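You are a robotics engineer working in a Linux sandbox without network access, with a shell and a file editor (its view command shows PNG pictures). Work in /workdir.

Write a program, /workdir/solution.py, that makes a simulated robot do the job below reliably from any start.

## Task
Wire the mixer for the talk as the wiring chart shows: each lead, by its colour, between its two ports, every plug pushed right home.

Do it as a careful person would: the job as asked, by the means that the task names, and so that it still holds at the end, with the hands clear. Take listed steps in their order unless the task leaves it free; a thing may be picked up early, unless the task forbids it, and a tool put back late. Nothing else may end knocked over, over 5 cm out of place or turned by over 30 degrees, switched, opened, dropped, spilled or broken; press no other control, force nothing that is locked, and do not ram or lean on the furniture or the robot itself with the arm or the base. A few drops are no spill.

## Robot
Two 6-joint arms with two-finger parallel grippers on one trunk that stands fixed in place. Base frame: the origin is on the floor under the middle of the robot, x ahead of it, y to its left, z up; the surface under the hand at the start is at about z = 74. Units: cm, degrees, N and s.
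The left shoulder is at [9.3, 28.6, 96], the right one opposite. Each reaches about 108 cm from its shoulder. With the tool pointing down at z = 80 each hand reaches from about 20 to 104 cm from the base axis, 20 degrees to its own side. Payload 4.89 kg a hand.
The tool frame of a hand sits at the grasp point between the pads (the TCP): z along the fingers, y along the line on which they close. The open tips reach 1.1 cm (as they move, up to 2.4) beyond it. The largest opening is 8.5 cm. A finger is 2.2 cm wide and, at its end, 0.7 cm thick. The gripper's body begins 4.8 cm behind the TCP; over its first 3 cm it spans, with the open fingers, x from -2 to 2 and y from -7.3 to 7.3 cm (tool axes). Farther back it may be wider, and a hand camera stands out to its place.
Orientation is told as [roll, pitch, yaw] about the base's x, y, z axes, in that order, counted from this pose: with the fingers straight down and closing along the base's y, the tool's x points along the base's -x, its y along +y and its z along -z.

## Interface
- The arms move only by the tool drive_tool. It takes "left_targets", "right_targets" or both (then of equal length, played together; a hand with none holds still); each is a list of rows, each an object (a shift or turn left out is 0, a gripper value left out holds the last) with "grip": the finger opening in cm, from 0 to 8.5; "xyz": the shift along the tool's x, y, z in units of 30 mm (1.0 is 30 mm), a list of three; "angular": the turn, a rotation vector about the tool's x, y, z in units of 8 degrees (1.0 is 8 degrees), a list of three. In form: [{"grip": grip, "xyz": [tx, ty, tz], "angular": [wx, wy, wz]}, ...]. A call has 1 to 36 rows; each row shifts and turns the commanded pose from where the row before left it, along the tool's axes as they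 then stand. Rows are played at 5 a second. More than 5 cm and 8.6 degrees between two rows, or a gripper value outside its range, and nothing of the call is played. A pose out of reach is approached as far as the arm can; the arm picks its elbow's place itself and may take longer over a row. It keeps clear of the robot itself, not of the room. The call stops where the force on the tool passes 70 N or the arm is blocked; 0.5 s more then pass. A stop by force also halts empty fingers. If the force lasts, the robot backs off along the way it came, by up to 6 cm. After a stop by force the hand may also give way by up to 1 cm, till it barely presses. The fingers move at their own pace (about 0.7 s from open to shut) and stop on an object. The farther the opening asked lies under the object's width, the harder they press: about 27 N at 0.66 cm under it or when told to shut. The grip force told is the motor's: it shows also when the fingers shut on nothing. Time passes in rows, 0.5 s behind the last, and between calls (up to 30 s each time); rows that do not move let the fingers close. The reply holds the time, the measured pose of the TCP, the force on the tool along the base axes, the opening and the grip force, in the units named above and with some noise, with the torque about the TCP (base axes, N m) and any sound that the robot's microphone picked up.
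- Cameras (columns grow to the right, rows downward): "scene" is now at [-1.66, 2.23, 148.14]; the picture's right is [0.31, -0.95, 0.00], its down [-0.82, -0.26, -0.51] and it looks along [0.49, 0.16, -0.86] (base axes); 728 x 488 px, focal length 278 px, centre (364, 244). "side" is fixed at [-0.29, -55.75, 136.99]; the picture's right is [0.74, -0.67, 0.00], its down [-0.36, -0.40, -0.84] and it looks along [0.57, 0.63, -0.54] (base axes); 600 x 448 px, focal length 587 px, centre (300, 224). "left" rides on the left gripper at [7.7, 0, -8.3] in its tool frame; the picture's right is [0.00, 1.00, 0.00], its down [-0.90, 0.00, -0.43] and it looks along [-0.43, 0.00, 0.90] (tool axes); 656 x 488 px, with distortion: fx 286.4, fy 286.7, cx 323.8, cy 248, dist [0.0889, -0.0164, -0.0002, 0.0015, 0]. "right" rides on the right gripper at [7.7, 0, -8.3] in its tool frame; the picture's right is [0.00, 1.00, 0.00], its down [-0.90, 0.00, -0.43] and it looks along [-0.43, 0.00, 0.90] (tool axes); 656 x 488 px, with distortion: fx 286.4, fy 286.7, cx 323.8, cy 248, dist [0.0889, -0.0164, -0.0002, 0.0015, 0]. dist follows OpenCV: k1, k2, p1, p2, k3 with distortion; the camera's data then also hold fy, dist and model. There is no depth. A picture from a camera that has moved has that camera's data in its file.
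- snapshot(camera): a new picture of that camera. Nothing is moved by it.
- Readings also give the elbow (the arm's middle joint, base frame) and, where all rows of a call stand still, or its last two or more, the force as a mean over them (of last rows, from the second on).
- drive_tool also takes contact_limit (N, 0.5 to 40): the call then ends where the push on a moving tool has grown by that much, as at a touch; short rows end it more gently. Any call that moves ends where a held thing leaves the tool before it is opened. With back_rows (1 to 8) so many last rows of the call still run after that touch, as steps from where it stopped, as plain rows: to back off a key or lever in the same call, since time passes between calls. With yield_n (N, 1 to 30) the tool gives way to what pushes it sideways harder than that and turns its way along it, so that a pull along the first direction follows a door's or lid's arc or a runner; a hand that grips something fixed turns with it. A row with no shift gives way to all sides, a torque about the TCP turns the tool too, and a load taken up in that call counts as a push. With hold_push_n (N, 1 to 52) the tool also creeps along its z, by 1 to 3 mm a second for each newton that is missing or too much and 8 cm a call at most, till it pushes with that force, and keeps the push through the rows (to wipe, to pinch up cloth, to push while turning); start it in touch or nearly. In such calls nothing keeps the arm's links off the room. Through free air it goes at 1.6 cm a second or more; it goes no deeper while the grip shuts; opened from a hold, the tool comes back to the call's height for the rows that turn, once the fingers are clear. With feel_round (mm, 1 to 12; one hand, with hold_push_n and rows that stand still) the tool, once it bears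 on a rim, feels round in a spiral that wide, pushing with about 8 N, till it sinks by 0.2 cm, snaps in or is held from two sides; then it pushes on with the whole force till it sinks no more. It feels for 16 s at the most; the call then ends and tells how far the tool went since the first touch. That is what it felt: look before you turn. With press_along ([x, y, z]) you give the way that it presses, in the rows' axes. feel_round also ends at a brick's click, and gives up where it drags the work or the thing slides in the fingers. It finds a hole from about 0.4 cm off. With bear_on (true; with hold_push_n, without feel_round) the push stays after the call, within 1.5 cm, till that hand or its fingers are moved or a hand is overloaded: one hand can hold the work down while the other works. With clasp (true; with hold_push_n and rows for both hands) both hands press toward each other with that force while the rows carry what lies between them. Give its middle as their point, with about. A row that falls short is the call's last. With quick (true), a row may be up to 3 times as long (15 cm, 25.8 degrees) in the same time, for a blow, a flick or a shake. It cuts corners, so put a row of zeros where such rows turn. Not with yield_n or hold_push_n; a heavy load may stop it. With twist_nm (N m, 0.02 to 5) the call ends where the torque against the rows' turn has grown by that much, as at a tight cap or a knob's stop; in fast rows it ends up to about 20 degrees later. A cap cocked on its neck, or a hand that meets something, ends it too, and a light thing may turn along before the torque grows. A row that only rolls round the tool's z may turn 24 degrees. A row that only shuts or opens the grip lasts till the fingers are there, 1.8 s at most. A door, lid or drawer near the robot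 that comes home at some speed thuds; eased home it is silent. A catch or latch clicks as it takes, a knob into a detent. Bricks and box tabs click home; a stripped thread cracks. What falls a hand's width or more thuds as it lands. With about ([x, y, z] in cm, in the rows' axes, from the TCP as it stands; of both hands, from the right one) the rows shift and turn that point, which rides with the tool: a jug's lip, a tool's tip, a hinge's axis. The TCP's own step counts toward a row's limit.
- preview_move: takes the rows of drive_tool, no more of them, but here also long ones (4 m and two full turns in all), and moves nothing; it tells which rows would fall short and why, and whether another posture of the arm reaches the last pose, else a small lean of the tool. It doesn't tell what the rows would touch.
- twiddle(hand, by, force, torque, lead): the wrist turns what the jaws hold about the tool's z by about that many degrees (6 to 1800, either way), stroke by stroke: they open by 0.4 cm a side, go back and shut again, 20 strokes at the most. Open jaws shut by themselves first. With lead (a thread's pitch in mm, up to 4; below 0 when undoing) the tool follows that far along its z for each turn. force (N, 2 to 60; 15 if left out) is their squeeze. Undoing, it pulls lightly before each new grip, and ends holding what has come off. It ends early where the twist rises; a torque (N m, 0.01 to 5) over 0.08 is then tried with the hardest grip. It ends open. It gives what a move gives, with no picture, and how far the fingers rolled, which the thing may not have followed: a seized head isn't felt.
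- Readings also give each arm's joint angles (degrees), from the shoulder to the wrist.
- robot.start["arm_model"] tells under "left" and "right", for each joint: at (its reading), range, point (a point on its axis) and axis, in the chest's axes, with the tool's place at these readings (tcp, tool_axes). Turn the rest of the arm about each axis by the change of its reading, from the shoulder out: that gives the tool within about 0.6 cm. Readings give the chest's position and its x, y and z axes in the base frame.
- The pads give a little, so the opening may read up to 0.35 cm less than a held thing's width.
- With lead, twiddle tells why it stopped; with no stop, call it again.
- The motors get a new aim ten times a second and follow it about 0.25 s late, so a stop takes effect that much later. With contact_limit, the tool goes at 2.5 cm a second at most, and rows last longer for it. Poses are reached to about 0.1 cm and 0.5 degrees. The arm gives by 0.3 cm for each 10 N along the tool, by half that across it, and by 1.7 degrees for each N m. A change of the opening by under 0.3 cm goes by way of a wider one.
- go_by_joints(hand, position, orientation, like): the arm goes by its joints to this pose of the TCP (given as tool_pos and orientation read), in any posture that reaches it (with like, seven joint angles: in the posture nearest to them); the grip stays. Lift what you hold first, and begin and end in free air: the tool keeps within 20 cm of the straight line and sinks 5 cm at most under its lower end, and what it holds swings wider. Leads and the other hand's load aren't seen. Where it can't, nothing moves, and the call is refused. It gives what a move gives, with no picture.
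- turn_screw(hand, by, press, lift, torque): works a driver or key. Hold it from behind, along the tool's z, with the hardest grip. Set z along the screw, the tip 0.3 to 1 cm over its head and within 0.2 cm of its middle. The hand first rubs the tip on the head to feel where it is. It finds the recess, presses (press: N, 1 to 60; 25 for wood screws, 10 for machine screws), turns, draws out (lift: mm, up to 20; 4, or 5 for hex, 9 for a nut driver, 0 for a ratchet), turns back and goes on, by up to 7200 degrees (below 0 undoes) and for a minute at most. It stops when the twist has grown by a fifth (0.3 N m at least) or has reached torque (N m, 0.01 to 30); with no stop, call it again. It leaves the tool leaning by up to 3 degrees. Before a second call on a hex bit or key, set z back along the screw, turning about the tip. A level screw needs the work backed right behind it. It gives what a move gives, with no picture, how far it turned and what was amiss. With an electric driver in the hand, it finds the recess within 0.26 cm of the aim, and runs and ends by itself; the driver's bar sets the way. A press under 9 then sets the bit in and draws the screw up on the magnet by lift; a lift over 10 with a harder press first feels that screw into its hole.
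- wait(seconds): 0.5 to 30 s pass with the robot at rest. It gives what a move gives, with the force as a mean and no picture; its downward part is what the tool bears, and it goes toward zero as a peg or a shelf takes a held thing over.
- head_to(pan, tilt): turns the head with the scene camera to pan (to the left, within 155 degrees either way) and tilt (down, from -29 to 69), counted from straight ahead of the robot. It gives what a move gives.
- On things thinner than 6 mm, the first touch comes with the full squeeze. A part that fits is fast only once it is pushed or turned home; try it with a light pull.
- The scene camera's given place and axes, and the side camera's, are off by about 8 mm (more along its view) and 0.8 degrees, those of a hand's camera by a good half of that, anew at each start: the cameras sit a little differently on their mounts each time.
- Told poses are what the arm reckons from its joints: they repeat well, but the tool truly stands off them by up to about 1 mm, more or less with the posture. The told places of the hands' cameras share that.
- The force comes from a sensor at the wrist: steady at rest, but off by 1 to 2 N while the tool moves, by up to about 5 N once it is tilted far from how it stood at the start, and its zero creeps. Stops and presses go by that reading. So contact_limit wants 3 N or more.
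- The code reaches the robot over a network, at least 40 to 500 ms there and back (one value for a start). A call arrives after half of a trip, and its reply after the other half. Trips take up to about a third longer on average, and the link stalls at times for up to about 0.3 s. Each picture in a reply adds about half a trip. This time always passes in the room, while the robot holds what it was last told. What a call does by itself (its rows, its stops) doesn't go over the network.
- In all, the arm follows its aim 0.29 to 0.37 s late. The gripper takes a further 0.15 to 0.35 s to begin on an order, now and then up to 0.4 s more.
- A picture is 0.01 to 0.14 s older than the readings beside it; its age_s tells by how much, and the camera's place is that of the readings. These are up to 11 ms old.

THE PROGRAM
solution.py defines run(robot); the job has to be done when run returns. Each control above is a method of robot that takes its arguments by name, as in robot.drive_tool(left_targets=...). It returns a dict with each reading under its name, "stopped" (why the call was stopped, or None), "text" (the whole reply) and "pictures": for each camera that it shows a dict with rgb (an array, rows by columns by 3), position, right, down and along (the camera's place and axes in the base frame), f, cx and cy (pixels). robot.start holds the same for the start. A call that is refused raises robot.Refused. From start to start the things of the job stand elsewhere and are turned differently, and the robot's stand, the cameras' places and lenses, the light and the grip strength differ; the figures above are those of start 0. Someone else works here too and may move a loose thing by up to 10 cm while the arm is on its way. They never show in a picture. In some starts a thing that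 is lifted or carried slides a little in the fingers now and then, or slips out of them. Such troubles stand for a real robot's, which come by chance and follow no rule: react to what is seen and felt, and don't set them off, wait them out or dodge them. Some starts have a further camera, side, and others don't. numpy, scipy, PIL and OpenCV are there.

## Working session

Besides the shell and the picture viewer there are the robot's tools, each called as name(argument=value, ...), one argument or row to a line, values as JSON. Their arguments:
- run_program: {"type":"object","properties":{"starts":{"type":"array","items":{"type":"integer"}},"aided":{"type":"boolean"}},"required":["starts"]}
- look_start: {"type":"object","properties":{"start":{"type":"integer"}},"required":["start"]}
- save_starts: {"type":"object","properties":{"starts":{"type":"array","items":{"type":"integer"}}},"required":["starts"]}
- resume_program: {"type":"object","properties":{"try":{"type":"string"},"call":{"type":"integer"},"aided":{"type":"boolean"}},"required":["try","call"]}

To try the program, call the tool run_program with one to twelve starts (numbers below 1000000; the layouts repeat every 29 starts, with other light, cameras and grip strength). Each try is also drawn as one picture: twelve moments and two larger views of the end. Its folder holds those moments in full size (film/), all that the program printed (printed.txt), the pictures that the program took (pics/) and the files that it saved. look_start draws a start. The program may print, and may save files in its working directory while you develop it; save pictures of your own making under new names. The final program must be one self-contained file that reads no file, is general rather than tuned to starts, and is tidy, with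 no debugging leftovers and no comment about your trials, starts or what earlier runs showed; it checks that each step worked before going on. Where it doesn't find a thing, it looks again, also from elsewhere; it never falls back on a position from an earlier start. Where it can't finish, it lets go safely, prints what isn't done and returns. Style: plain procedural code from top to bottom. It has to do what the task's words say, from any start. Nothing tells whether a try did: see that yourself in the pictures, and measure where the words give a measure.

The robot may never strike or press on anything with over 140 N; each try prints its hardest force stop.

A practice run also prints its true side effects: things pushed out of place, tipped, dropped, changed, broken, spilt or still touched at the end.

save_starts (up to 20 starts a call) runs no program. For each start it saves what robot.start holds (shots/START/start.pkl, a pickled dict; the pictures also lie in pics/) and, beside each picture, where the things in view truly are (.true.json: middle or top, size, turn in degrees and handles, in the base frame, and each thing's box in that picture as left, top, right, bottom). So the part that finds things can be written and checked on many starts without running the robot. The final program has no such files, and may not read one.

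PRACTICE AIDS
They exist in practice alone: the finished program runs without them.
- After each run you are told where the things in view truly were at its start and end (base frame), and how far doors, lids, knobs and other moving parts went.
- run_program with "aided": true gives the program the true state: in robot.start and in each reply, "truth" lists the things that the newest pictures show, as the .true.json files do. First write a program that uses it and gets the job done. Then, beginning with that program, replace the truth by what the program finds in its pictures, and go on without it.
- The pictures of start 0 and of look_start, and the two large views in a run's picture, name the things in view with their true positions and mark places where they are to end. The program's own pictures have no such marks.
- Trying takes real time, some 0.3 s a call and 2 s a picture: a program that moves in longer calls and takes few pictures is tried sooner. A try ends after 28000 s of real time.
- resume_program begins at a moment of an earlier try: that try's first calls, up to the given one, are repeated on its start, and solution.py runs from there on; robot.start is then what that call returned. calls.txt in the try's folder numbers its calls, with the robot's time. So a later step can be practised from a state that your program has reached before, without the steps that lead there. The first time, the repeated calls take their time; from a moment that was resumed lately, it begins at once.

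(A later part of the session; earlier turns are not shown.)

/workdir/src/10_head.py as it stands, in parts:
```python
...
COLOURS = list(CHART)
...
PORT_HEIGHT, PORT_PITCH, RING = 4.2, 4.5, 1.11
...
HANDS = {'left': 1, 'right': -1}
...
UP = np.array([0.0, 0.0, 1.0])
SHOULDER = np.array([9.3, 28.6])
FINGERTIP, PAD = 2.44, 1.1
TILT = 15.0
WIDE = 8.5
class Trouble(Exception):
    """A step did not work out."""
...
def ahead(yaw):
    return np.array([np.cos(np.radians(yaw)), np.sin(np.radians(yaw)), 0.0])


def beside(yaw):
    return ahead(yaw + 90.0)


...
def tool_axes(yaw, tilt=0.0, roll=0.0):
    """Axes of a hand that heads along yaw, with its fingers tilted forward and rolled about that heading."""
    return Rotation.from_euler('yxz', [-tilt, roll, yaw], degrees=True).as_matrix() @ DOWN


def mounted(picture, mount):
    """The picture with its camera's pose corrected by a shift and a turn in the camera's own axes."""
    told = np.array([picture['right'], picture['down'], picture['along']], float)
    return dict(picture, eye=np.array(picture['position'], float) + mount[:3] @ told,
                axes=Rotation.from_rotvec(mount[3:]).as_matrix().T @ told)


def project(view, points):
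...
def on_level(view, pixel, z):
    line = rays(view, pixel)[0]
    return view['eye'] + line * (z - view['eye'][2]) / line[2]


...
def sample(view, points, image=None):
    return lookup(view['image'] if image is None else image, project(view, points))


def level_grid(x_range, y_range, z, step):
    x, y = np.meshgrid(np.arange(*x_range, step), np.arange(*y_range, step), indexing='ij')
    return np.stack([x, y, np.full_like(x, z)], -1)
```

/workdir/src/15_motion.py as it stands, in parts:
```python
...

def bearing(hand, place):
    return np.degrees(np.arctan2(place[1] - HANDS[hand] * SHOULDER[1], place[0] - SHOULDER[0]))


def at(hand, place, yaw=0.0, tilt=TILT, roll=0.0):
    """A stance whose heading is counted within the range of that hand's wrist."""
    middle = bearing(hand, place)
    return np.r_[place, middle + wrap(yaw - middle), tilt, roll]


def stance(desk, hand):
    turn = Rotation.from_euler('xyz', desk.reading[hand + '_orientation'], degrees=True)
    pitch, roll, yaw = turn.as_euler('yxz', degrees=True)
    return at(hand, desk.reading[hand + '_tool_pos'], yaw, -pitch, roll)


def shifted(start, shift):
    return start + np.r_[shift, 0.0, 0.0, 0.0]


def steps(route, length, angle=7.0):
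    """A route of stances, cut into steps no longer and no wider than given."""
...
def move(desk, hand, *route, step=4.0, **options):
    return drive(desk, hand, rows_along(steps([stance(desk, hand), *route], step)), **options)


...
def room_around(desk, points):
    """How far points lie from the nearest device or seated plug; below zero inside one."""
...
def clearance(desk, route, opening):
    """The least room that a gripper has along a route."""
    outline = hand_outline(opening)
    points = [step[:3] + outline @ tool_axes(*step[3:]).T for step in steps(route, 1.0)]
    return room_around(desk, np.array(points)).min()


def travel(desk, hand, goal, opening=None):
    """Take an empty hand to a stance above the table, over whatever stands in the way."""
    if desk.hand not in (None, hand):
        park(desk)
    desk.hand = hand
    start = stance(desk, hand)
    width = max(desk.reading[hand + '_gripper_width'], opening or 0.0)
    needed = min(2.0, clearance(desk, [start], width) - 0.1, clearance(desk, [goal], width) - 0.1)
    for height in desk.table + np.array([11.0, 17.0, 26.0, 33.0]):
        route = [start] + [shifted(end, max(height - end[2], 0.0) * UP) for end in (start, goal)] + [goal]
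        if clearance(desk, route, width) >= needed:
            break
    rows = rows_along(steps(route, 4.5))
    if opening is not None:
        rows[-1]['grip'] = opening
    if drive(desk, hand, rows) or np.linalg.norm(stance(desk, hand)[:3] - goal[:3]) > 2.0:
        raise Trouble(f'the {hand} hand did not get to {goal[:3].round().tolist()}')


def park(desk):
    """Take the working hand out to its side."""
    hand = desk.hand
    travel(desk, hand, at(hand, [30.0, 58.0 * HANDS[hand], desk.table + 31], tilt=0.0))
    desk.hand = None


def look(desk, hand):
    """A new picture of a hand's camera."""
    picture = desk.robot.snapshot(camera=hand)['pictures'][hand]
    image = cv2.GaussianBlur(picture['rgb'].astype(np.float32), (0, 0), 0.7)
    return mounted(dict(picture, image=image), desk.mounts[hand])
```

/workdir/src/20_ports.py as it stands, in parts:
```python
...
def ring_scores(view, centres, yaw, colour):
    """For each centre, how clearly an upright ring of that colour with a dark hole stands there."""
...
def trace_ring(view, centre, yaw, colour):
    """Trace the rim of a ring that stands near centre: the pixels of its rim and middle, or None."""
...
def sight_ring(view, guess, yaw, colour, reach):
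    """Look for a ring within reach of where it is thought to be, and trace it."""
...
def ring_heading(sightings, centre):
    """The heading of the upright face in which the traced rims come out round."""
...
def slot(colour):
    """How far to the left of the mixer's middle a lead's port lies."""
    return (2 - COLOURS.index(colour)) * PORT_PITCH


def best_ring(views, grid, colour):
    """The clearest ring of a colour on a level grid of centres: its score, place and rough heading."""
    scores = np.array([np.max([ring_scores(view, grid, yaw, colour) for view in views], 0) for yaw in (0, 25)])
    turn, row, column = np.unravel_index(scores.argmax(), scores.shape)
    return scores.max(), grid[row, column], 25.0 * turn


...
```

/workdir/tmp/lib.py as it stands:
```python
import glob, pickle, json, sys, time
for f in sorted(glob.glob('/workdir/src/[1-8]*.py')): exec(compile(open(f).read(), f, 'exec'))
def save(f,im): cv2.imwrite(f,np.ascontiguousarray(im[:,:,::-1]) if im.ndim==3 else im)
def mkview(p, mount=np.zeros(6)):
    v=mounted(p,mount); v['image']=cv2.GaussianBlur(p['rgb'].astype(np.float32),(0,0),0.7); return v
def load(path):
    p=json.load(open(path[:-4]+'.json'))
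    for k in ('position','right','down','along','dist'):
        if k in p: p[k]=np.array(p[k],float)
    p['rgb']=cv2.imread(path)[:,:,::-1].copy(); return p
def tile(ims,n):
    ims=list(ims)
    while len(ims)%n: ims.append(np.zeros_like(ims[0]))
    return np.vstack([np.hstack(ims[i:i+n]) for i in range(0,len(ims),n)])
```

```bash
cd /workdir && python3 - <<'E'
s=open('src/10_head.py').read()
s=s.replace('''SHOULDER = np.array([9.3, 28.6])
''','''ARM_AXIS, ARM_OFFSET = np.array([6.0, 42.0]), 13.3
''')
open('src/10_head.py','w').write(s)
s=open('src/15_motion.py').read()
s=s.replace('''def bearing(hand, place):
    return np.degrees(np.arctan2(place[1] - HANDS[hand] * SHOULDER[1], place[0] - SHOULDER[0]))
''','''def bearing(hand, place):
    """The way in which an arm points when its hand is over a place."""
    x, y = place[0] - ARM_AXIS[0], HANDS[hand] * place[1] - ARM_AXIS[1]
    return HANDS[hand] * np.degrees(np.arctan2(y, x) + np.arcsin(min(ARM_OFFSET / np.hypot(x, y), 1.0)))
''')
open('src/15_motion.py','w').write(s)
s=open('src/20_ports.py').read()
a=s.index('def best_ring')
s=s[:a]+'''def socket(desk, colour, device):
    """The centre and heading of the port of a lead on its own device or on the mixer."""
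    port = desk.ports[device]
    return port.centre + (slot(colour) if device == 'mixer' else 0.0) * beside(port.yaw), port.yaw


def best_ring(views, grid, colour, allowed=True):
    """The clearest ring of a colour on a level grid of centres, with its rough heading, or None."""
    yaws = (-20.0, 0.0, 20.0)
    scores = np.array([[ring_scores(view, grid, yaw, colour) for view in views] for yaw in yaws]) * allowed
    for _ in range(4):
        turn, index, row, column = np.unravel_index(scores.argmax(), scores.shape)
        centre = grid[row, column]
        seen = scores.max() > 0.8 and trace_ring(views[index], centre, yaws[turn], colour)
        if seen:
            return SimpleNamespace(centre=on_level(seen.view, seen.middle, centre[2]), yaw=yaws[turn])
        scores[:, index, np.linalg.norm(grid - centre, axis=-1) < 1.0] = 0
    return None


def best_mixer(desk, views, grid):
    """The best place on a level grid for the mixer's row of ports, or None; seated plugs count for theirs."""
    step = grid[1, 0, 0] - grid[0, 0, 0]
    rings = np.minimum(np.max([ring_scores(view, grid, 0, 'white') for view in views], 0), 2.0)
    marks = {colour: (ndimage.maximum_filter(rings, 3), 0.0) for colour in COLOURS}
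    best = (1.2, None, 0.0)
    for yaw in np.arange(-30, 30.1, 1.0):
        total = np.zeros(rings.shape, np.float32)
        for colour, (mark, before) in marks.items():
            offset = (slot(colour) * beside(yaw) - before * ahead(yaw)) / step
            shift = np.float32([[1, 0, -offset[1]], [0, 1, -offset[0]]])
            total += cv2.warpAffine(mark.astype(np.float32), shift, rings.shape[::-1]) / len(marks)
        total = cv2.blur(total, (3, 3))
        if total.max() > best[0]:
            best = (total.max(), grid[np.unravel_index(total.argmax(), total.shape)], yaw)
    return None if best[1] is None else SimpleNamespace(centre=best[1], yaw=best[2])


def find_devices(desk):
    """Look along the desk with both hands until the mixer and every ringed port is found."""
    grid = level_grid((30, 78), (-70, 70), desk.table + PORT_HEIGHT, 0.2)
    views = {hand: [] for hand in HANDS}
    for x, ys, yaw in ((36, (2, 34), 0), (30, (18, 52), 0), (38, (10, 45), -20), (38, (-10, 25), 20)):
        for hand, side in HANDS.items():
            for y in ys:
                travel(desk, hand, at(hand, [x, side * y, desk.table + 25], side * yaw, 30.0), WIDE)
                views[hand].append(look(desk, hand))
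        every = views['left'] + views['right']
        desk.ports = {'mixer': best_mixer(desk, every, grid)}
        if desk.ports['mixer']:
            allowed = room_around(desk, grid) > 1.5
            desk.ports.update({colour: best_ring(every, grid, colour, allowed) for colour in COLOURS})
        if all(desk.ports.values()):
            return views
        missing = [name for name, port in desk.ports.items() if not port]
        desk.ports = {name: port for name, port in desk.ports.items() if port}
    raise Trouble('found no port for: ' + ', '.join(missing))


def calibrate(desk, hand, views):
    """Fit the mount of a hand's camera, and the ports, to the rings as seen from many sides."""
    side, mixer = HANDS[hand], desk.ports['mixer']
    front = min((port.centre - mixer.centre) @ ahead(mixer.yaw) for port in desk.ports.values())
    for back, across, height, yaw, tilt, roll in ((9, 3, 9, 0, 15, 0), (10, -14, 12, 40, 15, 0), (10, 14, 12, -40, 15, 0),
                                                  (14, 20, 7, 0, 45, 0), (9, 30, 9, 10, 15, 0), (5, 22, 26, 0, 0, 0),
                                                  (12, 10, 14, 0, 25, -25), (12, 0, 14, 0, 25, 25)):
        place = mixer.centre + (front - back) * ahead(mixer.yaw) + side * across * beside(mixer.yaw) + height * UP
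        goal = at(hand, place, mixer.yaw + side * yaw, tilt, side * roll)
        while clearance(desk, [goal], WIDE) < 2.0:
            goal = shifted(goal, -ahead(mixer.yaw))
        travel(desk, hand, goal, WIDE)
        views = views + [look(desk, hand)]

    sightings = {name: [] for name in desk.ports}
    for view in views:
        for colour in COLOURS:
            for device in (colour, 'mixer'):
                centre, yaw = socket(desk, colour, device)
                line = (centre - view['eye']) / np.linalg.norm(centre - view['eye'])
                if line @ ahead(yaw) > 0.35 and line @ view['axes'][2] > 0.6:
                    seen = sight_ring(view, centre, yaw, 'white' if device == 'mixer' else colour, 1.4)
                    if seen:
                        seen.side = slot(colour) if device == 'mixer' else 0.0
                        sightings[device].append(seen)
    if len({id(seen.view) for seen in sightings['mixer']}) < 4:
        raise Trouble(f'the {hand} camera does not show the ports well enough')
    names = [name for name in sightings if len(sightings[name]) > 1]

    def misses(fit):
        mount, height, yaw, places = fit[:6], fit[6], fit[7], fit[8:].reshape(-1, 2)
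        errors = [mount * [0.6, 0.6, 0.6, 30, 30, 30], [0.6 * (height - desk.table - PORT_HEIGHT)]]
        for name, place in zip(names, places):
            for seen in sightings[name]:
                errors.append(project(mounted(seen.view, mount), np.r_[place, height] + seen.side * beside(yaw)) - seen.middle)
        return np.concatenate(errors)

    guess = np.r_[np.zeros(6), mixer.centre[2], mixer.yaw, np.ravel([desk.ports[name].centre[:2] for name in names])]
    fit = least_squares(misses, guess, loss='cauchy', f_scale=0.5, x_scale='jac').x
    desk.mounts[hand], desk.table = fit[:6], fit[6] - PORT_HEIGHT
    for name, place in zip(names, fit[8:].reshape(-1, 2)):
        port = desk.ports[name]
        port.centre = np.r_[place, fit[6]]
        for seen in sightings[name]:
            seen.view = mounted(seen.view, fit[:6])
        port.yaw = fit[7] if name == 'mixer' else ring_heading(sightings[name], port.centre)
    note('calibrate', hand, fit[:3], np.degrees(fit[3:6]), 'z', fit[6], 'n', {k: len(v) for k, v in sightings.items()}, 'res', np.median(abs(misses(fit))), np.percentile(abs(misses(fit)), 95))
    note({name: (port.centre[:2].round(2).tolist(), round(port.yaw, 1)) for name, port in desk.ports.items()})
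'''
open('src/20_ports.py','w').write(s)
E
cat > src/90_dev.py <<'E'


# ---- dev only
import pickle as _pickle, time as _time
_LOG = []
_DESK = []
def _fmt(a):
    if isinstance(a, (np.ndarray, float, np.floating)): return str(np.round(a, 2).tolist())
    return str(a)
def note(*a):
    t = _DESK[0].reading.get('clock', 0) if _DESK else 0
    with open('notes.txt', 'a') as f: f.write(f'[{t:.0f}s #{_N[0]}] ' + ' '.join(_fmt(x) for x in a) + '\n')
_N = [0]
class _Spy:
    def __init__(self, robot): self._r = robot
    def __getattr__(self, k):
        v = getattr(self._r, k)
        if k in ('drive_tool', 'snapshot', 'wait', 'preview_move', 'head_to', 'go_by_joints'):
            def f(*a, **kw):
                r = v(*a, **kw); _N[0] += 1
                if k == 'snapshot':
                    cam = kw['camera']; d = _DESK[0]
                    _LOG.append(dict(n=_N[0], cam=cam, pic={q: w for q, w in r['pictures'][cam].items() if q != 'rgb'}, truth=r.get('truth'), mount=d.mounts.get(cam), table=d.table,
                                     ports={q: (w.centre.copy(), w.yaw) for q, w in d.ports.items() if w}, seated=set(d.seated), reading={q: w for q, w in d.reading.items() if q not in ('pictures', 'arm_model', 'truth')}))
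                    _pickle.dump(_LOG, open('log.pkl', 'wb'))
                else:
                    with open('replies.txt', 'a') as fh: fh.write(f'#{_N[0]} {k} ' + str({q: (w if 'targets' not in q else len(w)) for q, w in kw.items()}) + ' ' + r['text'].replace('\n', ' | ') + '\n')
                return r
            return f
        return v
def new_desk(robot):
    desk = SimpleNamespace(robot=_Spy(robot), reading=robot.start, hand=None, table=74.0, ports={}, seated=set(), mounts={hand: np.zeros(6) for hand in HANDS})
    _DESK.append(desk)
    return desk
E
cat > tmp/run1.py <<'E'
def run(robot):
    desk = new_desk(robot)
    for hand in HANDS:
        start = stance(desk, hand)
        move(desk, hand, shifted(start, max(desk.table + 33 - start[2], 0) * UP))
        desk.hand = hand
        park(desk)
    views = find_devices(desk)
    note({name: (port.centre[:2].round(2).tolist(), round(port.yaw, 1)) for name, port in desk.ports.items()})
    for hand in ('right', 'left'):
        calibrate(desk, hand, views[hand])
    mixer = desk.ports['mixer']
    plugs = [t for t in robot.start['truth'] if 'plug' in t['name']]
    for hand, side in HANDS.items():
        for y in (10, 30):
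            travel(desk, hand, at(hand, mixer.centre + [-12, side * y, 22], 0, 0), WIDE)
            look(desk, hand)
        for t in plugs:
            c = np.array(t['centre'])
            if (c[1] - mixer.centre[1]) * side > 0 and t['name'][0] in 'wyg':
                goal = at(hand, c + 10 * UP, side * 90)
                while clearance(desk, [goal], WIDE) < 1.0:
                    goal = shifted(goal, -ahead(0))
                travel(desk, hand, goal, WIDE)
                look(desk, hand)
    r = desk.robot.preview_move(left_targets=[{'xyz': [-30, 0, 0]}, {'xyz': [30, 0, 0]}])
    note(r)
    r = desk.robot.preview_move(left_targets=[{'xyz': [-3, 0, 0]}, {'xyz': [3, 0, 0]}])
    note(r)
E
cat > build.sh <<'E'
#!/bin/bash
# build.sh [extra file]: dev build
cd /workdir; cat src/[1-8]*.py src/90_dev.py $1 > solution.py; python3 -m py_compile solution.py && wc -l solution.py
E
chmod +x build.sh; ./build.sh tmp/run1.py; python3 -c "
import pickle; st=pickle.load(open('runs/006_start30/log.pkl','rb')); print(type(st[0]['sr']['truth']), str(st[0]['sr']['truth'])[:300])"
```

```text
514 solution.py
<class 'list'> [{'name': 'yellow lead', 'centre': [51.7, 5.0, 74.3], 'corners': [[49.6, -18.6, 74.6], [49.6, -18.6, 74.6], [51.1, 28.6, 74.6], [51.1, 28.6, 74.6]], 'top_z': 74.6}, {'name': 'yellow plug', 'centre': [51.1, 31.0, 74.6], 'size': [1.1, 1.1, 5.2], 'yaw': -16.0, 'tilt': 90, 'foot_top_z': [74.0, 75.1]}, {
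```

run_program(
  starts=[59,60,62,65,71,78],
  aided=true,
)

```text
start 59: the program ran to its end; ended at 125 s after 69 calls; force stops 0; side effects: none; picture: runs/007_start59/film.png
truly, at the start (base frame, cm): yellow lead middle [51.7, 5.0, 74.3]; yellow plug middle [51.0, 31.0, 74.6], turned -16.0 degrees; yellow plug middle [49.4, -20.9, 74.6], turned -81.0 degrees; red lead middle [41.1, 3.6, 74.3]; red plug middle [40.2, 30.6, 74.7], turned -168.0 degrees; red plug middle [40.2, -23.4, 74.7], turned -136.0 degrees; blue lead middle [54.7, 6.1, 74.3]; blue plug middle [54.2, 33.5, 74.7], turned -159.0 degrees; blue plug middle [55.1, -21.3, 74.7], turned -4.0 degrees; green lead middle [39.0, 7.1, 74.3]; green plug middle [43.8, 33.4, 74.7], turned -164.0 degrees; green plug middle [34.0, -19.5, 74.7], turned -92.0 degrees; white lead middle [49.5, -5.3, 74.3]; white plug middle [46.5, 20.9, 74.6], turned -175.0 degrees; white plug middle [52.2, -31.6, 74.6], turned -38.0 degrees; guest microphone middle [63.0, 17.3, 84.6], turned -94.0 degrees
truly, at the end (base frame, cm): yellow lead middle [51.7, 5.0, 74.3]; yellow plug middle [51.0, 31.0, 74.6], turned -16.0 degrees; yellow plug middle [49.4, -20.9, 74.6], turned -81.0 degrees; red lead middle [41.1, 3.6, 74.3]; red plug middle [40.2, 30.6, 74.7], turned -168.0 degrees; red plug middle [40.2, -23.4, 74.7], turned -136.0 degrees; blue lead middle [54.7, 6.1, 74.3]; blue plug middle [54.2, 33.5, 74.7], turned -159.0 degrees; blue plug middle [55.1, -21.3, 74.7], turned -4.0 degrees; green lead middle [39.0, 7.1, 74.3]; green plug middle [43.8, 33.4, 74.7], turned -164.0 degrees; green plug middle [34.0, -19.5, 74.7], turned -92.0 degrees; white lead middle [49.5, -5.3, 74.3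]; white plug middle [46.5, 20.9, 74.6], turned -175.0 degrees; white plug middle [52.2, -31.6, 74.6], turned -38.0 degrees; video camera middle [63.4, -37.8, 80.3], turned -89.0 degrees

start 60: the program ran to its end; ended at 164 s after 69 calls; force stops 0; side effects: none; picture: runs/007_start60/film.png
truly, at the start (base frame, cm): yellow lead middle [47.0, 1.4, 74.4]; yellow plug middle [41.8, 27.2, 74.6], turned -73.0 degrees; yellow plug middle [52.2, -24.2, 74.6], turned -68.0 degrees; red lead middle [39.9, 9.3, 74.3]; red plug middle [45.5, 36.2, 74.7], turned -179.0 degrees; red plug middle [34.4, -17.5, 74.7], turned 81.0 degrees; blue lead middle [56.5, 3.7, 74.3]; blue plug middle [56.0, 31.1, 74.7], turned -158.0 degrees; blue plug middle [56.8, -23.7, 74.7], turned -4.0 degrees; green lead middle [47.2, -9.1, 74.3]; green plug middle [42.7, 17.8, 74.7], turned 5.0 degrees; green plug middle [52.6, -35.9, 74.7], turned -179.0 degrees; white lead middle [44.7, -7.2, 74.3]; white plug middle [45.1, 19.1, 74.6], turned 174.0 degrees; white plug middle [48.5, -32.2, 74.6], turned 29.0 degrees; guest microphone middle [65.0, 21.4, 84.6], turned -89.0 degrees
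truly, at the end (base frame, cm): yellow lead middle [47.0, 1.4, 74.4]; yellow plug middle [41.8, 27.2, 74.6], turned -73.0 degrees; yellow plug middle [52.2, -24.2, 74.6], turned -68.0 degrees; red lead middle [39.9, 9.3, 74.3]; red plug middle [45.5, 36.2, 74.7], turned -179.0 degrees; red plug middle [34.4, -17.5, 74.7], turned 81.0 degrees; blue lead middle [56.5, 3.7, 74.3]; blue plug middle [56.0, 31.1, 74.7], turned -158.0 degrees; blue plug middle [56.8, -23.7, 74.7], turned -4.0 degrees; green lead middle [47.2, -9.1, 74.3]; green plug middle [42.7, 17.8, 74.7], turned 5.0 degrees; green plug middle [52.6, -35.9, 74.7], turned -179.0 degrees; white lead middle [44.7, -7.2, 74.3]; white plug middle [45.1, 19.1, 74.6], turned 174.0 degrees; white plug middle [48.5, -32.2, 74.6], turned 29.0 degrees; video camera middle [64.5, -34.8, 80.3], turned -92.0 degrees

start 62: the program crashed; ended at 54 s after 20 calls; force stops 0; side effects: none; picture: runs/007_start62/film.png
truly, at the start (base frame, cm): yellow lead middle [42.0, -7.7, 74.3]; yellow plug middle [42.4, 18.6, 74.6], turned 175.0 degrees; yellow plug middle [41.5, -34.1, 74.6], turned 7.0 degrees; red lead middle [25.2, -14.8, 74.3]; red plug middle [25.0, 12.6, 74.7], turned -146.0 degrees; red plug middle [25.3, -42.2, 74.7], turned -72.0 degrees; blue lead middle [47.2, -5.3, 74.3]; blue plug middle [47.0, 22.1, 74.7], turned -158.0 degrees; blue plug middle [47.3, -32.7, 74.7], turned -5.0 degrees; green lead middle [35.5, -19.9, 74.3]; green plug middle [33.6, 7.4, 74.7], turned -165.0 degrees; green plug middle [37.2, -47.3, 74.7], turned -168.0 degrees; white lead middle [33.0, -6.4, 74.3]; white plug middle [31.6, 20.2, 74.6], turned -174.0 degrees; white plug middle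 [34.3, -32.9, 74.6], turned -171.0 degrees; host microphone middle [56.0, 23.0, 84.6], turned -90.0 degrees
truly, at the end (base frame, cm): yellow lead middle [42.0, -7.7, 74.3]; yellow plug middle [42.4, 18.6, 74.6], turned 175.0 degrees; yellow plug middle [41.5, -34.1, 74.6], turned 7.0 degrees; red lead middle [25.2, -14.8, 74.3]; red plug middle [25.0, 12.6, 74.7], turned -146.0 degrees; red plug middle [25.3, -42.2, 74.7], turned -72.0 degrees; blue lead middle [47.2, -5.3, 74.3]; blue plug middle [47.0, 22.1, 74.7], turned -158.0 degrees; blue plug middle [47.3, -32.7, 74.7], turned -5.0 degrees; green lead middle [35.5, -19.9, 74.3]; green plug middle [33.6, 7.4, 74.7], turned -165.0 degrees; green plug middle [37.2, -47.3, 74.7], turned -168.0 degrees; white lead middle [33.0, -6.4, 74.3]; white plug middle [31.6, 20.2, 74.6], turned -174.0 degrees; white plug middle [34.3, -32.9, 74.6], turned -171.0 degrees; headphone amplifier middle [54.8, -26.8, 78.5], turned -91.0 degrees
Traceback (most recent call last):
  File "solution.py", line 496, in run
    calibrate(desk, hand, views[hand])
    ~~~~~~~~~^^^^^^^^^^^^^^^^^^^^^^^^^
  File "solution.py", line 415, in calibrate
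    travel(desk, hand, goal, WIDE)
    ~~~~~~^^^^^^^^^^^^^^^^^^^^^^^^
  File "solution.py", line 234, in travel
    raise Trouble(f'the {hand} hand did not get to {goal[:3].round().tolist()}')
<run_path>.Trouble: the right hand did not get to [33.0, -28.0, 85.0]

start 65: the program crashed; ended at 92 s after 37 calls; force stops 0; side effects: none; picture: runs/007_start65/film.png
truly, at the start (base frame, cm): yellow lead middle [45.4, 4.5, 74.3]; yellow plug middle [45.0, 30.9, 74.6], turned 176.0 degrees; yellow plug middle [45.6, -21.9, 74.6], turned 8.0 degrees; red lead middle [37.3, -6.9, 74.3]; red plug middle [32.2, 19.9, 74.7], turned -127.0 degrees; red plug middle [42.6, -33.7, 74.7], turned -106.0 degrees; blue lead middle [51.0, 5.5, 74.3]; blue plug middle [50.9, 32.9, 74.7], turned -159.0 degrees; blue plug middle [50.9, -21.9, 74.7], turned -5.0 degrees; green lead middle [37.2, 0.1, 74.3]; green plug middle [37.9, 26.4, 74.7], turned -143.0 degrees; green plug middle [34.1, -25.8, 74.7], turned -163.0 degrees; white lead middle [42.2, 1.8, 74.3]; white plug middle [41.8, 28.4, 74.6], turned -177.0 degrees; white plug middle [42.5, -24.8, 74.6], turned -176.0 degrees; host microphone middle [60.3, 32.2, 84.6], turned -94.0 degrees
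truly, at the end (base frame, cm): yellow lead middle [45.4, 4.5, 74.3]; yellow plug middle [45.0, 30.9, 74.6], turned 176.0 degrees; yellow plug middle [45.6, -21.9, 74.6], turned 8.0 degrees; red lead middle [37.3, -6.9, 74.3]; red plug middle [32.2, 19.9, 74.7], turned -127.0 degrees; red plug middle [42.6, -33.7, 74.7], turned -106.0 degrees; blue lead middle [51.0, 5.5, 74.3]; blue plug middle [50.9, 32.9, 74.7], turned -159.0 degrees; blue plug middle [50.9, -21.9, 74.7], turned -5.0 degrees; green lead middle [37.2, 0.1, 74.3]; green plug middle [37.9, 26.4, 74.7], turned -143.0 degrees; green plug middle [34.1, -25.8, 74.7], turned -163.0 degrees; white lead middle [42.2, 1.8, 74.3]; white plug middle [41.8, 28.4, 74.6], turned -177.0 degrees; white plug middle [42.5, -24.8, 74.6], turned -176.0 degrees; guest microphone middle [61.0, 22.3, 84.6], turned -89.0 degrees
Traceback (most recent call last):
  File "solution.py", line 496, in run
    calibrate(desk, hand, views[hand])
    ~~~~~~~~~^^^^^^^^^^^^^^^^^^^^^^^^^
  File "solution.py", line 415, in calibrate
    travel(desk, hand, goal, WIDE)
    ~~~~~~^^^^^^^^^^^^^^^^^^^^^^^^
  File "solution.py", line 234, in travel
    raise Trouble(f'the {hand} hand did not get to {goal[:3].round().tolist()}')
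<run_path>.Trouble: the left hand did not get to [35.0, 23.0, 85.0]

start 71: the program crashed; ended at 52 s after 20 calls; force stops 0; side effects: none; picture: runs/007_start71/film.png
truly, at the start (base frame, cm): yellow lead middle [62.0, 14.2, 74.2]; yellow plug middle [66.8, 40.1, 74.6], turned 8.0 degrees; yellow plug middle [57.0, -11.7, 74.6], turned 164.0 degrees; red lead middle [34.9, -0.2, 74.3]; red plug middle [32.5, 27.1, 74.7], turned -142.0 degrees; red plug middle [37.3, -27.5, 74.7], turned -68.0 degrees; blue lead middle [53.1, -8.8, 74.3]; blue plug middle [52.1, 18.6, 74.7], turned -153.0 degrees; blue plug middle [53.9, -36.1, 74.7], turned -8.0 degrees; green lead middle [43.1, -7.7, 74.3]; green plug middle [43.5, 19.7, 74.7], turned -170.0 degrees; green plug middle [42.6, -35.1, 74.7], turned -173.0 degrees; white lead middle [49.8, 5.8, 74.3]; white plug middle [47.3, 32.2, 74.6], turned -178.0 degrees; white plug middle [49.5, -20.6, 74.6], turned 4.0 degrees; guest microphone middle [63.2, 17.2, 84.7], turned -88.0 degrees
truly, at the end (base frame, cm): yellow lead middle [62.0, 14.2, 74.2]; yellow plug middle [66.8, 40.1, 74.6], turned 8.0 degrees; yellow plug middle [57.0, -11.7, 74.6], turned 164.0 degrees; red lead middle [34.9, -0.2, 74.3]; red plug middle [32.5, 27.1, 74.7], turned -142.0 degrees; red plug middle [37.3, -27.5, 74.7], turned -68.0 degrees; blue lead middle [53.1, -8.8, 74.3]; blue plug middle [52.1, 18.6, 74.7], turned -153.0 degrees; blue plug middle [53.9, -36.1, 74.7], turned -8.0 degrees; green lead middle [43.1, -7.7, 74.3]; green plug middle [43.5, 19.7, 74.7], turned -170.0 degrees; green plug middle [42.6, -35.1, 74.7], turned -173.0 degrees; white lead middle [49.8, 5.8, 74.3]; white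 plug middle [47.3, 32.2, 74.6], turned -178.0 degrees; white plug middle [49.5, -20.6, 74.6], turned 4.0 degrees; headphone amplifier middle [63.4, -22.7, 78.5], turned -91.0 degrees
Traceback (most recent call last):
  File "solution.py", line 496, in run
    calibrate(desk, hand, views[hand])
    ~~~~~~~~~^^^^^^^^^^^^^^^^^^^^^^^^^
  File "solution.py", line 415, in calibrate
    travel(desk, hand, goal, WIDE)
    ~~~~~~^^^^^^^^^^^^^^^^^^^^^^^^
  File "solution.py", line 234, in travel
    raise Trouble(f'the {hand} hand did not get to {goal[:3].round().tolist()}')
<run_path>.Trouble: the right hand did not get to [34.0, -21.0, 85.0]

start 78: the program crashed; ended at 53 s after 20 calls; force stops 0; side effects: none; picture: runs/007_start78/film.png
truly, at the start (base frame, cm): yellow lead middle [42.4, 6.5, 74.3]; yellow plug middle [45.5, 32.7, 74.6], turned -173.0 degrees; yellow plug middle [39.4, -19.5, 74.6], turned -168.0 degrees; red lead middle [32.3, 8.2, 74.3]; red plug middle [36.6, 35.3, 74.7], turned -155.0 degrees; red plug middle [28.1, -18.9, 74.7], turned -108.0 degrees; blue lead middle [43.6, -4.8, 74.3]; blue plug middle [44.8, 22.1, 74.7], turned -68.0 degrees; blue plug middle [41.2, -31.4, 74.7], turned -94.0 degrees; green lead middle [32.9, -13.5, 74.3]; green plug middle [34.6, 13.9, 74.7], turned 175.0 degrees; green plug middle [33.0, -40.9, 74.7], turned 0.0 degrees; white lead middle [42.4, -15.5, 74.4]; white plug middle [36.0, 9.9, 74.6], turned -165.0 degrees; white plug middle [41.7, -41.3, 74.6], turned -16.0 degrees; guest microphone middle [55.0, 16.9, 84.6], turned -76.0 degrees
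truly, at the end (base frame, cm): yellow lead middle [42.4, 6.5, 74.3]; yellow plug middle [45.5, 32.7, 74.6], turned -173.0 degrees; yellow plug middle [39.4, -19.5, 74.6], turned -168.0 degrees; red lead middle [32.3, 8.2, 74.3]; red plug middle [36.6, 35.3, 74.7], turned -155.0 degrees; red plug middle [28.1, -18.9, 74.7], turned -108.0 degrees; blue lead middle [43.6, -4.8, 74.3]; blue plug middle [44.8, 22.1, 74.7], turned -68.0 degrees; blue plug middle [41.2, -31.4, 74.7], turned -94.0 degrees; green lead middle [32.9, -13.5, 74.3]; green plug middle [34.6, 13.9, 74.7], turned 175.0 degrees; green plug middle [33.0, -40.9, 74.7], turned 0.0 degrees; white lead middle [42.4, -15.5, 74.4]; white plug middle [36.0, 9.9, 74.6], turned -165.0 degrees; white plug middle [41.7, -41.3, 74.6], turned -16.0 degrees; headphone amplifier middle [53.3, -21.5, 78.5], turned -84.0 degrees
Traceback (most recent call last):
  File "solution.py", line 496, in run
    calibrate(desk, hand, views[hand])
    ~~~~~~~~~^^^^^^^^^^^^^^^^^^^^^^^^^
  File "solution.py", line 415, in calibrate
    travel(desk, hand, goal, WIDE)
    ~~~~~~^^^^^^^^^^^^^^^^^^^^^^^^
  File "solution.py", line 234, in travel
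    raise Trouble(f'the {hand} hand did not get to {goal[:3].round().tolist()}')
<run_path>.Trouble: the right hand did not get to [33.0, -22.0, 85.0]
```

```bash
cd /workdir; tail -1 runs/007_start62/replies.txt | cut -c1-900; echo; tail -1 runs/007_start65/replies.txt | cut -c1-900; echo; cut -c1-700 runs/007_start59/notes.txt; cut -c1-500 runs/007_start60/notes.txt | head -5
```

```text
#20 drive_tool {'right_targets': 10} clock: 53.8 | left_tool_pos: [29.97, 58.0, 105.11] | left_orientation: [0.4, -0.1, 0.0] | left_ft_force: [0.6, -0.2, 0.1] | left_wrist_torque: [0.03, 0.08, 0.0] | left_gripper_width: 8.53 | left_grasp_force: 0.2 | left_joint angles: [-61.3, -34.0, 0.0, 127.0, 93.3, 90.1, -61.3] | left_elbow: [-4.8, 20.81, 131.21] | right_tool_pos: [35.66, -23.67, 88.41] | right_orientation: [-0.2, -25.7, 28.1] | right_ft_force: [0.7, 1.1, -0.7] | right_wrist_torque: [-0.11, 0.07, -0.03] | right_gripper_width: 8.53 | right_grasp_force: 0.0 | right_joint angles: [0.1, -19.8, 0.0, 159.0, 162.3, 78.4, -25.6] | right_elbow: [-8.4, -41.33, 136.0] | right hand out of reach, approached as far as the arm can: row 5 (row 5: the arm would meet the robot's body; short by 1.1 cm and 6.0 degrees) | right joints allow a turn about the tool's z of: [200.0, -150.0] | chest position: [

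#37 drive_tool {'left_targets': 10} clock: 91.3 | left_tool_pos: [37.0, 20.54, 87.49] | left_orientation: [-0.1, -31.3, -19.6] | left_ft_force: [0.7, -0.1, -0.2] | left_wrist_torque: [0.0, 0.07, -0.02] | left_gripper_width: 8.52 | left_grasp_force: 0.1 | left_joint angles: [10.5, -4.8, 0.0, 159.2, 185.4, 85.2, -7.7] | left_elbow: [2.41, 42.0, 138.41] | left hand out of reach, approached as far as the arm can: row 6 (row 6: the arm would meet the robot's body; short by 0.8 cm and 4.0 degrees) | right_tool_pos: [29.89, -58.1, 104.81] | right_orientation: [0.2, 0.3, -0.3] | right_ft_force: [0.5, -0.6, 0.5] | right_wrist_torque: [0.1, 0.07, -0.01] | right_gripper_width: 8.52 | right_grasp_force: 0.1 | right_joint angles: [-61.5, -33.5, 0.0, 127.0, 93.2, 90.2, -61.2] | right_elbow: [-4.6, -21.1, 131.42] | left joints allow a turn about the tool's z of: [160.0, -180.0] | chest position: [-0.02

[25s #13] {'mixer': ([58.6, -1.4], np.float64(-9.0)), 'yellow': ([58.28, 39.58], 0.0), 'red': ([59.39, 29.28], 0.0), 'blue': ([57.77, 17.52], 0.0), 'green': ([60.86, -21.87], 0.0), 'white': ([58.27, -34.93], 0.0)}
[60s #29] calibrate right [0.11, 0.27, -0.46] [0.13, -0.3, -0.05] z 78.33 n {'mixer': 44, 'yellow': 2, 'red': 2, 'blue': 5, 'green': 6, 'white': 7} res 0.09 0.28
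[60s #29] {'mixer': ([58.68, -1.35], np.float64(-8.7)), 'yellow': ([59.14, 39.6], np.float64(7.2)), 'red': ([60.32, 29.45], np.float64(-1.8)), 'blue': ([57.92, 17.63], np.float64(-1.5)), 'green': ([60.94, -21.86], np.float64(-2.2)), 'white': ([58.31, -35.05], np.float64(1.0))}
[92s #46] calibrate left [0.0, 0.0, -0.0] [-0.0, 0.0, -0.0] z 78.33 n {'mixer': 37, 'yellow': 5, 'red': 6, 'blue': 7, 'green': 2, 'white': 0} res 3.25 9.59
[92s #46] {'mixer': ([58.68, -1.35], np.float64(-8.7)), 'yellow': ([59.14, 39.6], np.float64(7.5)), 'red': ([59.12, 29.62], np.float64(-3.0)), 'blue': ([56.57, 17.68], np.float64(-1.8)), 'green': ([59.93, -22.28], np.float64(-2.0)), 'white': ([58.31, -35.05], np.float64(1.0))}
[124s #68] {'stopped': None, 'text': 'left hand would fall short: row 1, 2 (row 1: joint 3 at its end (1 is at the shoulder); short by 29.9 cm and 0.0 degrees; another posture of the arm reaches the last pose)', 'left hand would fall short': 'row 1, 2 (row 1: joint 3 at its end (1 is at the shoulder); short by 29.9 cm and 0.0 degrees; another posture of the arm reaches the last pose)', 'truth': [{'name': 'yellow lead', 'centre': [51.7, 5.0, 74.3], 'corners': [[49.6, -18.6, 74.6], [49.6, -18.6, 74.6], [51.0, 28.7, 74.6], [51.0, 28.7, 74.6]], 'top_z': 74.6}, {'name': 'yellow plug', 'centre': [51.0, 31.0, 74.6], 'size': [1.1, 1.1, 5.2], 'yaw': -16.0, 'tilt': 90, 'foot_top_z': [74.0, 75.1]}, {'n
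[124s #69] {'stopped': None, 'text': 'every row is in reach', 'every row is in reach': '', 'truth': [{'name': 'yellow lead', 'centre': [51.7, 5.0, 74.3], 'corners': [[49.6, -18.6, 74.6], [49.6, -18.6, 74.6], [51.0, 28.7, 74.6], [51.0, 28.7, 74.6]], 'top_z': 74.6}, {'name': 'yellow plug', 'centre': [51.0, 31.0, 74.6], 'size': [1.1, 1.1, 5.2], 'yaw': -16.0, 'tilt': 90, 'foot_top_z': [74.0, 75.1]}, {'name': 'yellow plug', 'centre': [49.4, -20.9, 74.6], 'size': [1.1, 1.1, 5.2], 'yaw': -81.0, 'tilt': 90, 'foot_top_z': [74.0, 75.1]}, {'name': 'red lead', 'centre': [41.1, 3.6, 74.3], 'corners': [[39.8, 27.3, 74.7], [40.2, -20.0, 74.7], [40.2, -20.0, 74.7], [39.8, 27.3, 74.7]], 'top_z': 74.7}, {'nam
[30s #13] {'mixer': ([61.0, 2.6], np.float64(-1.0)), 'yellow': ([55.59, 40.06], 20.0), 'red': ([58.55, 32.3], 0.0), 'blue': ([60.07, 20.84], 0.0), 'green': ([61.2, -17.47], 0.0), 'white': ([60.37, -32.06], 0.0)}
[79s #29] calibrate right [-0.0, -0.0, 0.0] [0.0, -0.0, -0.0] z 78.2 n {'mixer': 43, 'yellow': 1, 'red': 2, 'blue': 6, 'green': 7, 'white': 6} res 2.82 6.61
[79s #29] {'mixer': ([61.0, 2.6], np.float64(-1.0)), 'yellow': ([55.59, 40.06], 20.0), 'red': ([58.8, 32.95], np.float64(-1.5)), 'blue': ([60.03, 21.17], np.float64(5.0)), 'green': ([61.2, -17.47], np.float64(-2.8)), 'white': ([60.37, -32.06], np.float64(-2.5))}
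[117s #46] calibrate left [0.0, 0.0, -0.0] [-0.0, 0.0, 0.0] z 78.2 n {'mixer': 44, 'yellow': 6, 'red': 6, 'blue': 7, 'green': 5, 'white': 2} res 1.0 5.08
[117s #46] {'mixer': ([61.0, 2.6], np.float64(-1.0)), 'yellow': ([55.59, 40.06], np.float64(30.5)), 'red': ([58.46, 32.84], np.float64(-4.0)), 'blue': ([60.03, 21.17], np.float64(2.5)), 'green': ([61.2, -17.47], np.float64(-0.8)), 'white': ([59.83, -32.32], np.float64(-2.0))}
```

```bash
cd /workdir && python3 - <<'E'
s=open('src/20_ports.py').read()
a=s.index('def calibrate'); b=s.index("    sightings = {name: [] for name in desk.ports}")
s=s[:a]+'''def tour_ports(desk, hand):
    """Pictures of the ports from many sides."""
    side, mixer, views = HANDS[hand], desk.ports['mixer'], []
    for back, across, height, yaw, tilt, roll in ((9, 3, 9, 0, 15, 0), (10, -14, 12, 40, 15, 0), (10, 14, 12, -40, 15, 0),
                                                  (9, -8, 7, 0, 40, 0), (10, 30, 12, 10, 15, 0), (5, 22, 26, 0, 0, 0),
                                                  (12, 5, 14, 0, 25, -25), (12, 0, 14, 0, 25, 25)):
        place = mixer.centre - back * ahead(mixer.yaw) + side * across * beside(mixer.yaw) + height * UP
        goal = free_stance(desk, hand, at(hand, place, mixer.yaw + side * yaw, tilt, side * roll), WIDE)
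        if goal is not None:
            travel(desk, hand, goal, WIDE)
            views.append(look(desk, hand))
    return views


def calibrate(desk, hand, views):
    """Fit the mount of a hand's camera, and the ports, to the rings in its pictures."""
    mixer = desk.ports['mixer']
'''+s[b:]
s=s.replace('''    guess = np.r_[np.zeros(6), mixer.centre[2], mixer.yaw, np.ravel([desk.ports[name].centre[:2] for name in names])]
    fit = least_squares(misses, guess, loss='cauchy', f_scale=0.5, x_scale='jac').x
''','''    fit = np.r_[np.zeros(6), mixer.centre[2], mixer.yaw, np.ravel([desk.ports[name].centre[:2] for name in names])]
    for loss in ('soft_l1', 'cauchy'):
        fit = least_squares(misses, fit, loss=loss, f_scale=0.5).x
''')
s=s.replace("round(port.yaw, 1)","round(float(port.yaw), 1)")
open('src/20_ports.py','w').write(s)
s=open('src/15_motion.py').read()
s=s.replace('''def travel(desk''','''def within_reach(hand, route):
    """Whether the arm can follow a route without stretching out, folding up or overturning its wrist."""
    for step in steps(route, 3.0):
        fingers = tool_axes(*step[3:])[:, 2]
        wrist = step[:3] - WRIST * fingers
        way = bearing(hand, wrist)
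        outward = (wrist[:2] - ARM_AXIS * [1, HANDS[hand]]) @ ahead(way)[:2]
        lean = np.arctan2(fingers @ ahead(way), -fingers[2])
        span = np.hypot(outward - WRIST_LINK * np.cos(lean), wrist[2] - SHOULDER_HEIGHT - WRIST_LINK * np.sin(lean))
        if not 18.0 < span < 79.0 or outward < 12.0 or abs(step[3] - way) > 165.0:
            return False
    return True


def free_stance(desk, hand, goal, opening, room=1.5):
    """The stance nearest to goal, further back or higher up, that is in reach and clear of the devices."""
    shifts = [np.array([-back, 0.0, up]) for back in range(-8, 12) for up in range(0, 22, 2)]
    for shift in sorted(shifts, key=np.linalg.norm):
        place = shifted(goal, shift)
        if within_reach(hand, [place]) and clearance(desk, [place], opening) > room:
            return place
    return None


def travel(desk''')
s=s.replace('''        if clearance(desk, route, width) >= needed:
            break
''','''        if within_reach(hand, route) and clearance(desk, route, width) >= needed:
            break
''')
open('src/15_motion.py','w').write(s)
s=open('src/10_head.py').read()
s=s.replace('''ARM_AXIS, ARM_OFFSET = np.array([6.0, 42.0]), 13.3
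''','''ARM_AXIS, ARM_OFFSET, SHOULDER_HEIGHT = np.array([6.0, 42.0]), 13.3, 96.0
WRIST, WRIST_LINK = 24.2, 10.0
''')
open('src/10_head.py','w').write(s)
E
cat >> tmp/lib.py <<'E'
def note(*a): print(' '.join(str(np.round(x,2).tolist()) if isinstance(x,(np.ndarray,float,np.floating)) else str(x) for x in a))
def load_log(d):
    L=pickle.load(open(d+'/log.pkl','rb'))
    for e in L:
        p=dict(e['pic']); p['rgb']=cv2.imread(f"{d}/pics/{e['n']:03d}_{e['cam']}.png")[:,:,::-1].copy()
        e['view']=mkview(p,e['mount'] if e['mount'] is not None else np.zeros(6))
    return L
def desk_of(e):
    return SimpleNamespace(table=e['table'],ports={k:SimpleNamespace(centre=v[0].copy(),yaw=v[1]) for k,v in e['ports'].items()},seated=set(e['seated']),mounts={h:np.zeros(6) for h in HANDS},hand=None,reading=e['reading'])
E
cat > tmp/t5.py <<'E'
exec(open('tmp/lib.py').read())
for d in sorted(glob.glob('runs/007_*')):
    L=load_log(d); print(d,len(L))
    if len(L)<12: continue
    desk=desk_of(L[4])
    for h in ('right','left'):
        V=[mounted(e['view'],np.zeros(6)) for e in L[:20] if e['cam']==h]
        t=time.time()
        try: calibrate(desk,h,V)
        except Trouble as e: print(e)
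        print(time.time()-t)
    T={t['name']:t for e in L for t in e['truth'] if 'plug' not in t['name'] and 'lead' not in t['name']}
    for n,t in T.items():
        y=t['yaw']+90; print('  truth',n,(np.array(t['centre'])-5*ahead(y))[:2].round(2),y)
E
python3 tmp/t5.py
```

```text
[ WARN:0@0.481] global loadsave.cpp:275 findDecoder imread_('runs/007_start59/pics/006_left.png'): can't open/read file: check file path/integrity
Traceback (most recent call last):
  File "/workdir/tmp/t5.py", line 3, in <module>
    L=load_log(d); print(d,len(L))
  File "<string>", line 19, in load_log
TypeError: 'NoneType' object is not subscriptable
```

```bash
cd /workdir && ls runs/007_start59/pics | grep png | head -12 | tr '\n' ' '; head -8 runs/007_start59/calls.txt | cut -c1-150; python3 -c "
import pickle; print([e['n'] for e in pickle.load(open('runs/007_start59/log.pkl','rb'))])"
```

```text
000_left.png 000_right.png 000_scene.png 000_side.png 008_left.png 010_left.png 014_right.png 017_right.png 020_right.png 022_right.png 025_right.png 027_right.png 1 1.6 s drive_tool
2 5.0 s drive_tool
3 5.9 s drive_tool
4 9.0 s drive_tool
5 12.8 s drive_tool
6 12.8 s snapshot
7 15.6 s drive_tool
8 15.7 s snapshot
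[6, 8, 11, 13, 15, 17, 19, 21, 23, 25, 27, 29, 32, 34, 36, 38, 40, 42, 44, 46, 48, 50, 52, 54, 56, 59, 61, 63, 65, 67]
```

```bash
cd /workdir && python3 - <<'E'
s=open('tmp/lib.py').read()
s=s.replace('''    for e in L:
        p=dict(e['pic']); p['rgb']=cv2.imread(f"{d}/pics/{e['n']:03d}_{e['cam']}.png")[:,:,::-1].copy()
''','''    F=sorted([f for f in glob.glob(d+'/pics/*.png') if '/000_' not in f],key=lambda f:int(f.split('/')[-1].split('_')[0]))[-len(L):]
    assert len(F)==len(L),(len(F),len(L))
    for e,f in zip(L,F):
        p=dict(e['pic']); p['rgb']=cv2.imread(f)[:,:,::-1].copy(); e['file']=f
''')
open('tmp/lib.py','w').write(s)
E
python3 tmp/t5.py
```

```text
runs/007_start59 30
calibrate right [0.11, 0.27, -0.46] [0.13, -0.3, -0.05] z 78.33 n {'mixer': 44, 'yellow': 2, 'red': 2, 'blue': 5, 'green': 6, 'white': 7} res 0.09 0.28
{'mixer': ([58.68, -1.35], -8.7), 'yellow': ([59.14, 39.6], 7.2), 'red': ([60.32, 29.45], -1.8), 'blue': ([57.92, 17.63], -1.5), 'green': ([60.94, -21.86], -2.2), 'white': ([58.31, -35.05], 1.0)}
3.2694289684295654
calibrate left [-0.18, 0.64, 1.32] [0.09, 0.29, -0.25] z 78.19 n {'mixer': 37, 'yellow': 5, 'red': 6, 'blue': 7, 'green': 2, 'white': 0} res 0.08 0.4
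{'mixer': ([58.64, -1.57], -8.8), 'yellow': ([59.25, 39.54], 7.8), 'red': ([60.43, 29.36], -2.5), 'blue': ([57.93, 17.46], -1.2), 'green': ([60.86, -22.11], -1.5), 'white': ([58.31, -35.05], 1.0)}
2.8912336826324463
  truth talk mixer [58.76 -1.42] -9.0
  truth host microphone [60.52 29.54] -5.0
  truth video camera [ 58.4  -37.89] 1.0
  truth guest microphone [58.01 17.65] -4.0
  truth headphone amplifier [ 61. -22.] 0.0
  truth battery pack [59.23 39.68] 6.0
runs/007_start60 30
calibrate right [0.1, -0.36, 0.23] [-0.04, 0.2, -0.19] z 78.35 n {'mixer': 43, 'yellow': 1, 'red': 2, 'blue': 6, 'green': 7, 'white': 6} res 0.07 0.32
{'mixer': ([61.0, 3.07], 0.0), 'yellow': ([55.59, 40.06], 20.0), 'red': ([58.66, 32.85], -1.2), 'blue': ([60.05, 21.34], 5.2), 'green': ([61.01, -16.93], -2.2), 'white': ([59.55, -31.82], -2.2)}
2.961948871612549
calibrate left [0.46, -0.1, -0.29] [-0.2, 0.02, 0.57] z 78.2 n {'mixer': 44, 'yellow': 6, 'red': 6, 'blue': 7, 'green': 5, 'white': 2} res 0.08 0.26
{'mixer': ([60.97, 2.98], -0.0), 'yellow': ([56.27, 41.39], 30.0), 'red': ([58.67, 32.77], -4.5), 'blue': ([60.02, 21.26], 2.0), 'green': ([60.96, -17.04], -1.0), 'white': ([59.52, -31.91], -2.2)}
3.510110855102539
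  truth label [ 44.8 -75. ] 0.0
  truth host microphone [58.74 32.81] -7.0
  truth talk mixer [61.  3.] 0.0
  truth video camera [ 59.5  -34.63] -2.0
  truth guest microphone [60.   21.31] 1.0
  truth headphone amplifier [ 61. -17.] 0.0
runs/007_start62 7
runs/007_start65 15
calibrate right [0.25, -0.13, 1.0] [0.02, -0.06, 0.63] z 78.28 n {'mixer': 42, 'yellow': 1, 'red': 2, 'blue': 6, 'green': 6, 'white': 6} res 0.12 0.58
{'mixer': ([55.92, 2.94], -0.0), 'yellow': ([49.52, 43.83], 20.0), 'red': ([55.19, 32.43], -0.8), 'blue': ([55.92, 22.1], 2.5), 'green': ([53.78, -15.84], -2.2), 'white': ([53.8, -29.67], -0.8)}
2.8285624980926514
calibrate left [-0.21, 0.01, -0.2] [-0.22, 0.2, 0.02] z 78.21 n {'mixer': 24, 'yellow': 1, 'red': 3, 'blue': 4, 'green': 4, 'white': 1} res 0.09 0.31
{'mixer': ([56.02, 2.98], 0.1), 'yellow': ([49.52, 43.83], 20.0), 'red': ([55.26, 32.56], -3.0), 'blue': ([55.99, 22.18], 3.5), 'green': ([53.92, -15.86], -2.0), 'white': ([53.8, -29.67], -0.8)}
1.4548962116241455
  truth label [ 39.8 -75. ] 0.0
  truth battery pack [49.74 43.85] 18.0
  truth talk mixer [56.  3.] 0.0
  truth video camera [ 53.9 -32.5] 0.0
  truth guest microphone [56.   22.21] 1.0
  truth headphone amplifier [ 53.9  -15.89] 1.0
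runs/007_start71 7
runs/007_start78 7
```

```bash
cd /workdir && cat > tmp/t6.py <<'E'
exec(open('tmp/lib.py').read())
ims=[]
for d in ('runs/007_start59','runs/007_start60'):
    L=load_log(d); desk=desk_of(L[4])
    for h in ('right','left'):
        calibrate(desk,h,[mounted(e['view'],np.zeros(6)) for e in L[:20] if e['cam']==h])
    for name,i in (('yellow',16),('red',16),('blue',15),('green',7),('white',8)):
        v=mounted(L[i]['view'],desk.mounts[L[i]['cam']]); p=desk.ports[name]
        a,z=np.meshgrid(np.arange(7,-7,-.04),np.arange(7,-7,-.04))
        ims.append(np.clip(sample(v,p.centre+a[...,None]*beside(p.yaw)+z[...,None]*UP)*1.5,0,255).astype(np.uint8))
save('tmp/a.png',tile(ims,5))
E
python3 tmp/t6.py >/dev/null
```

```text
(no output)
```

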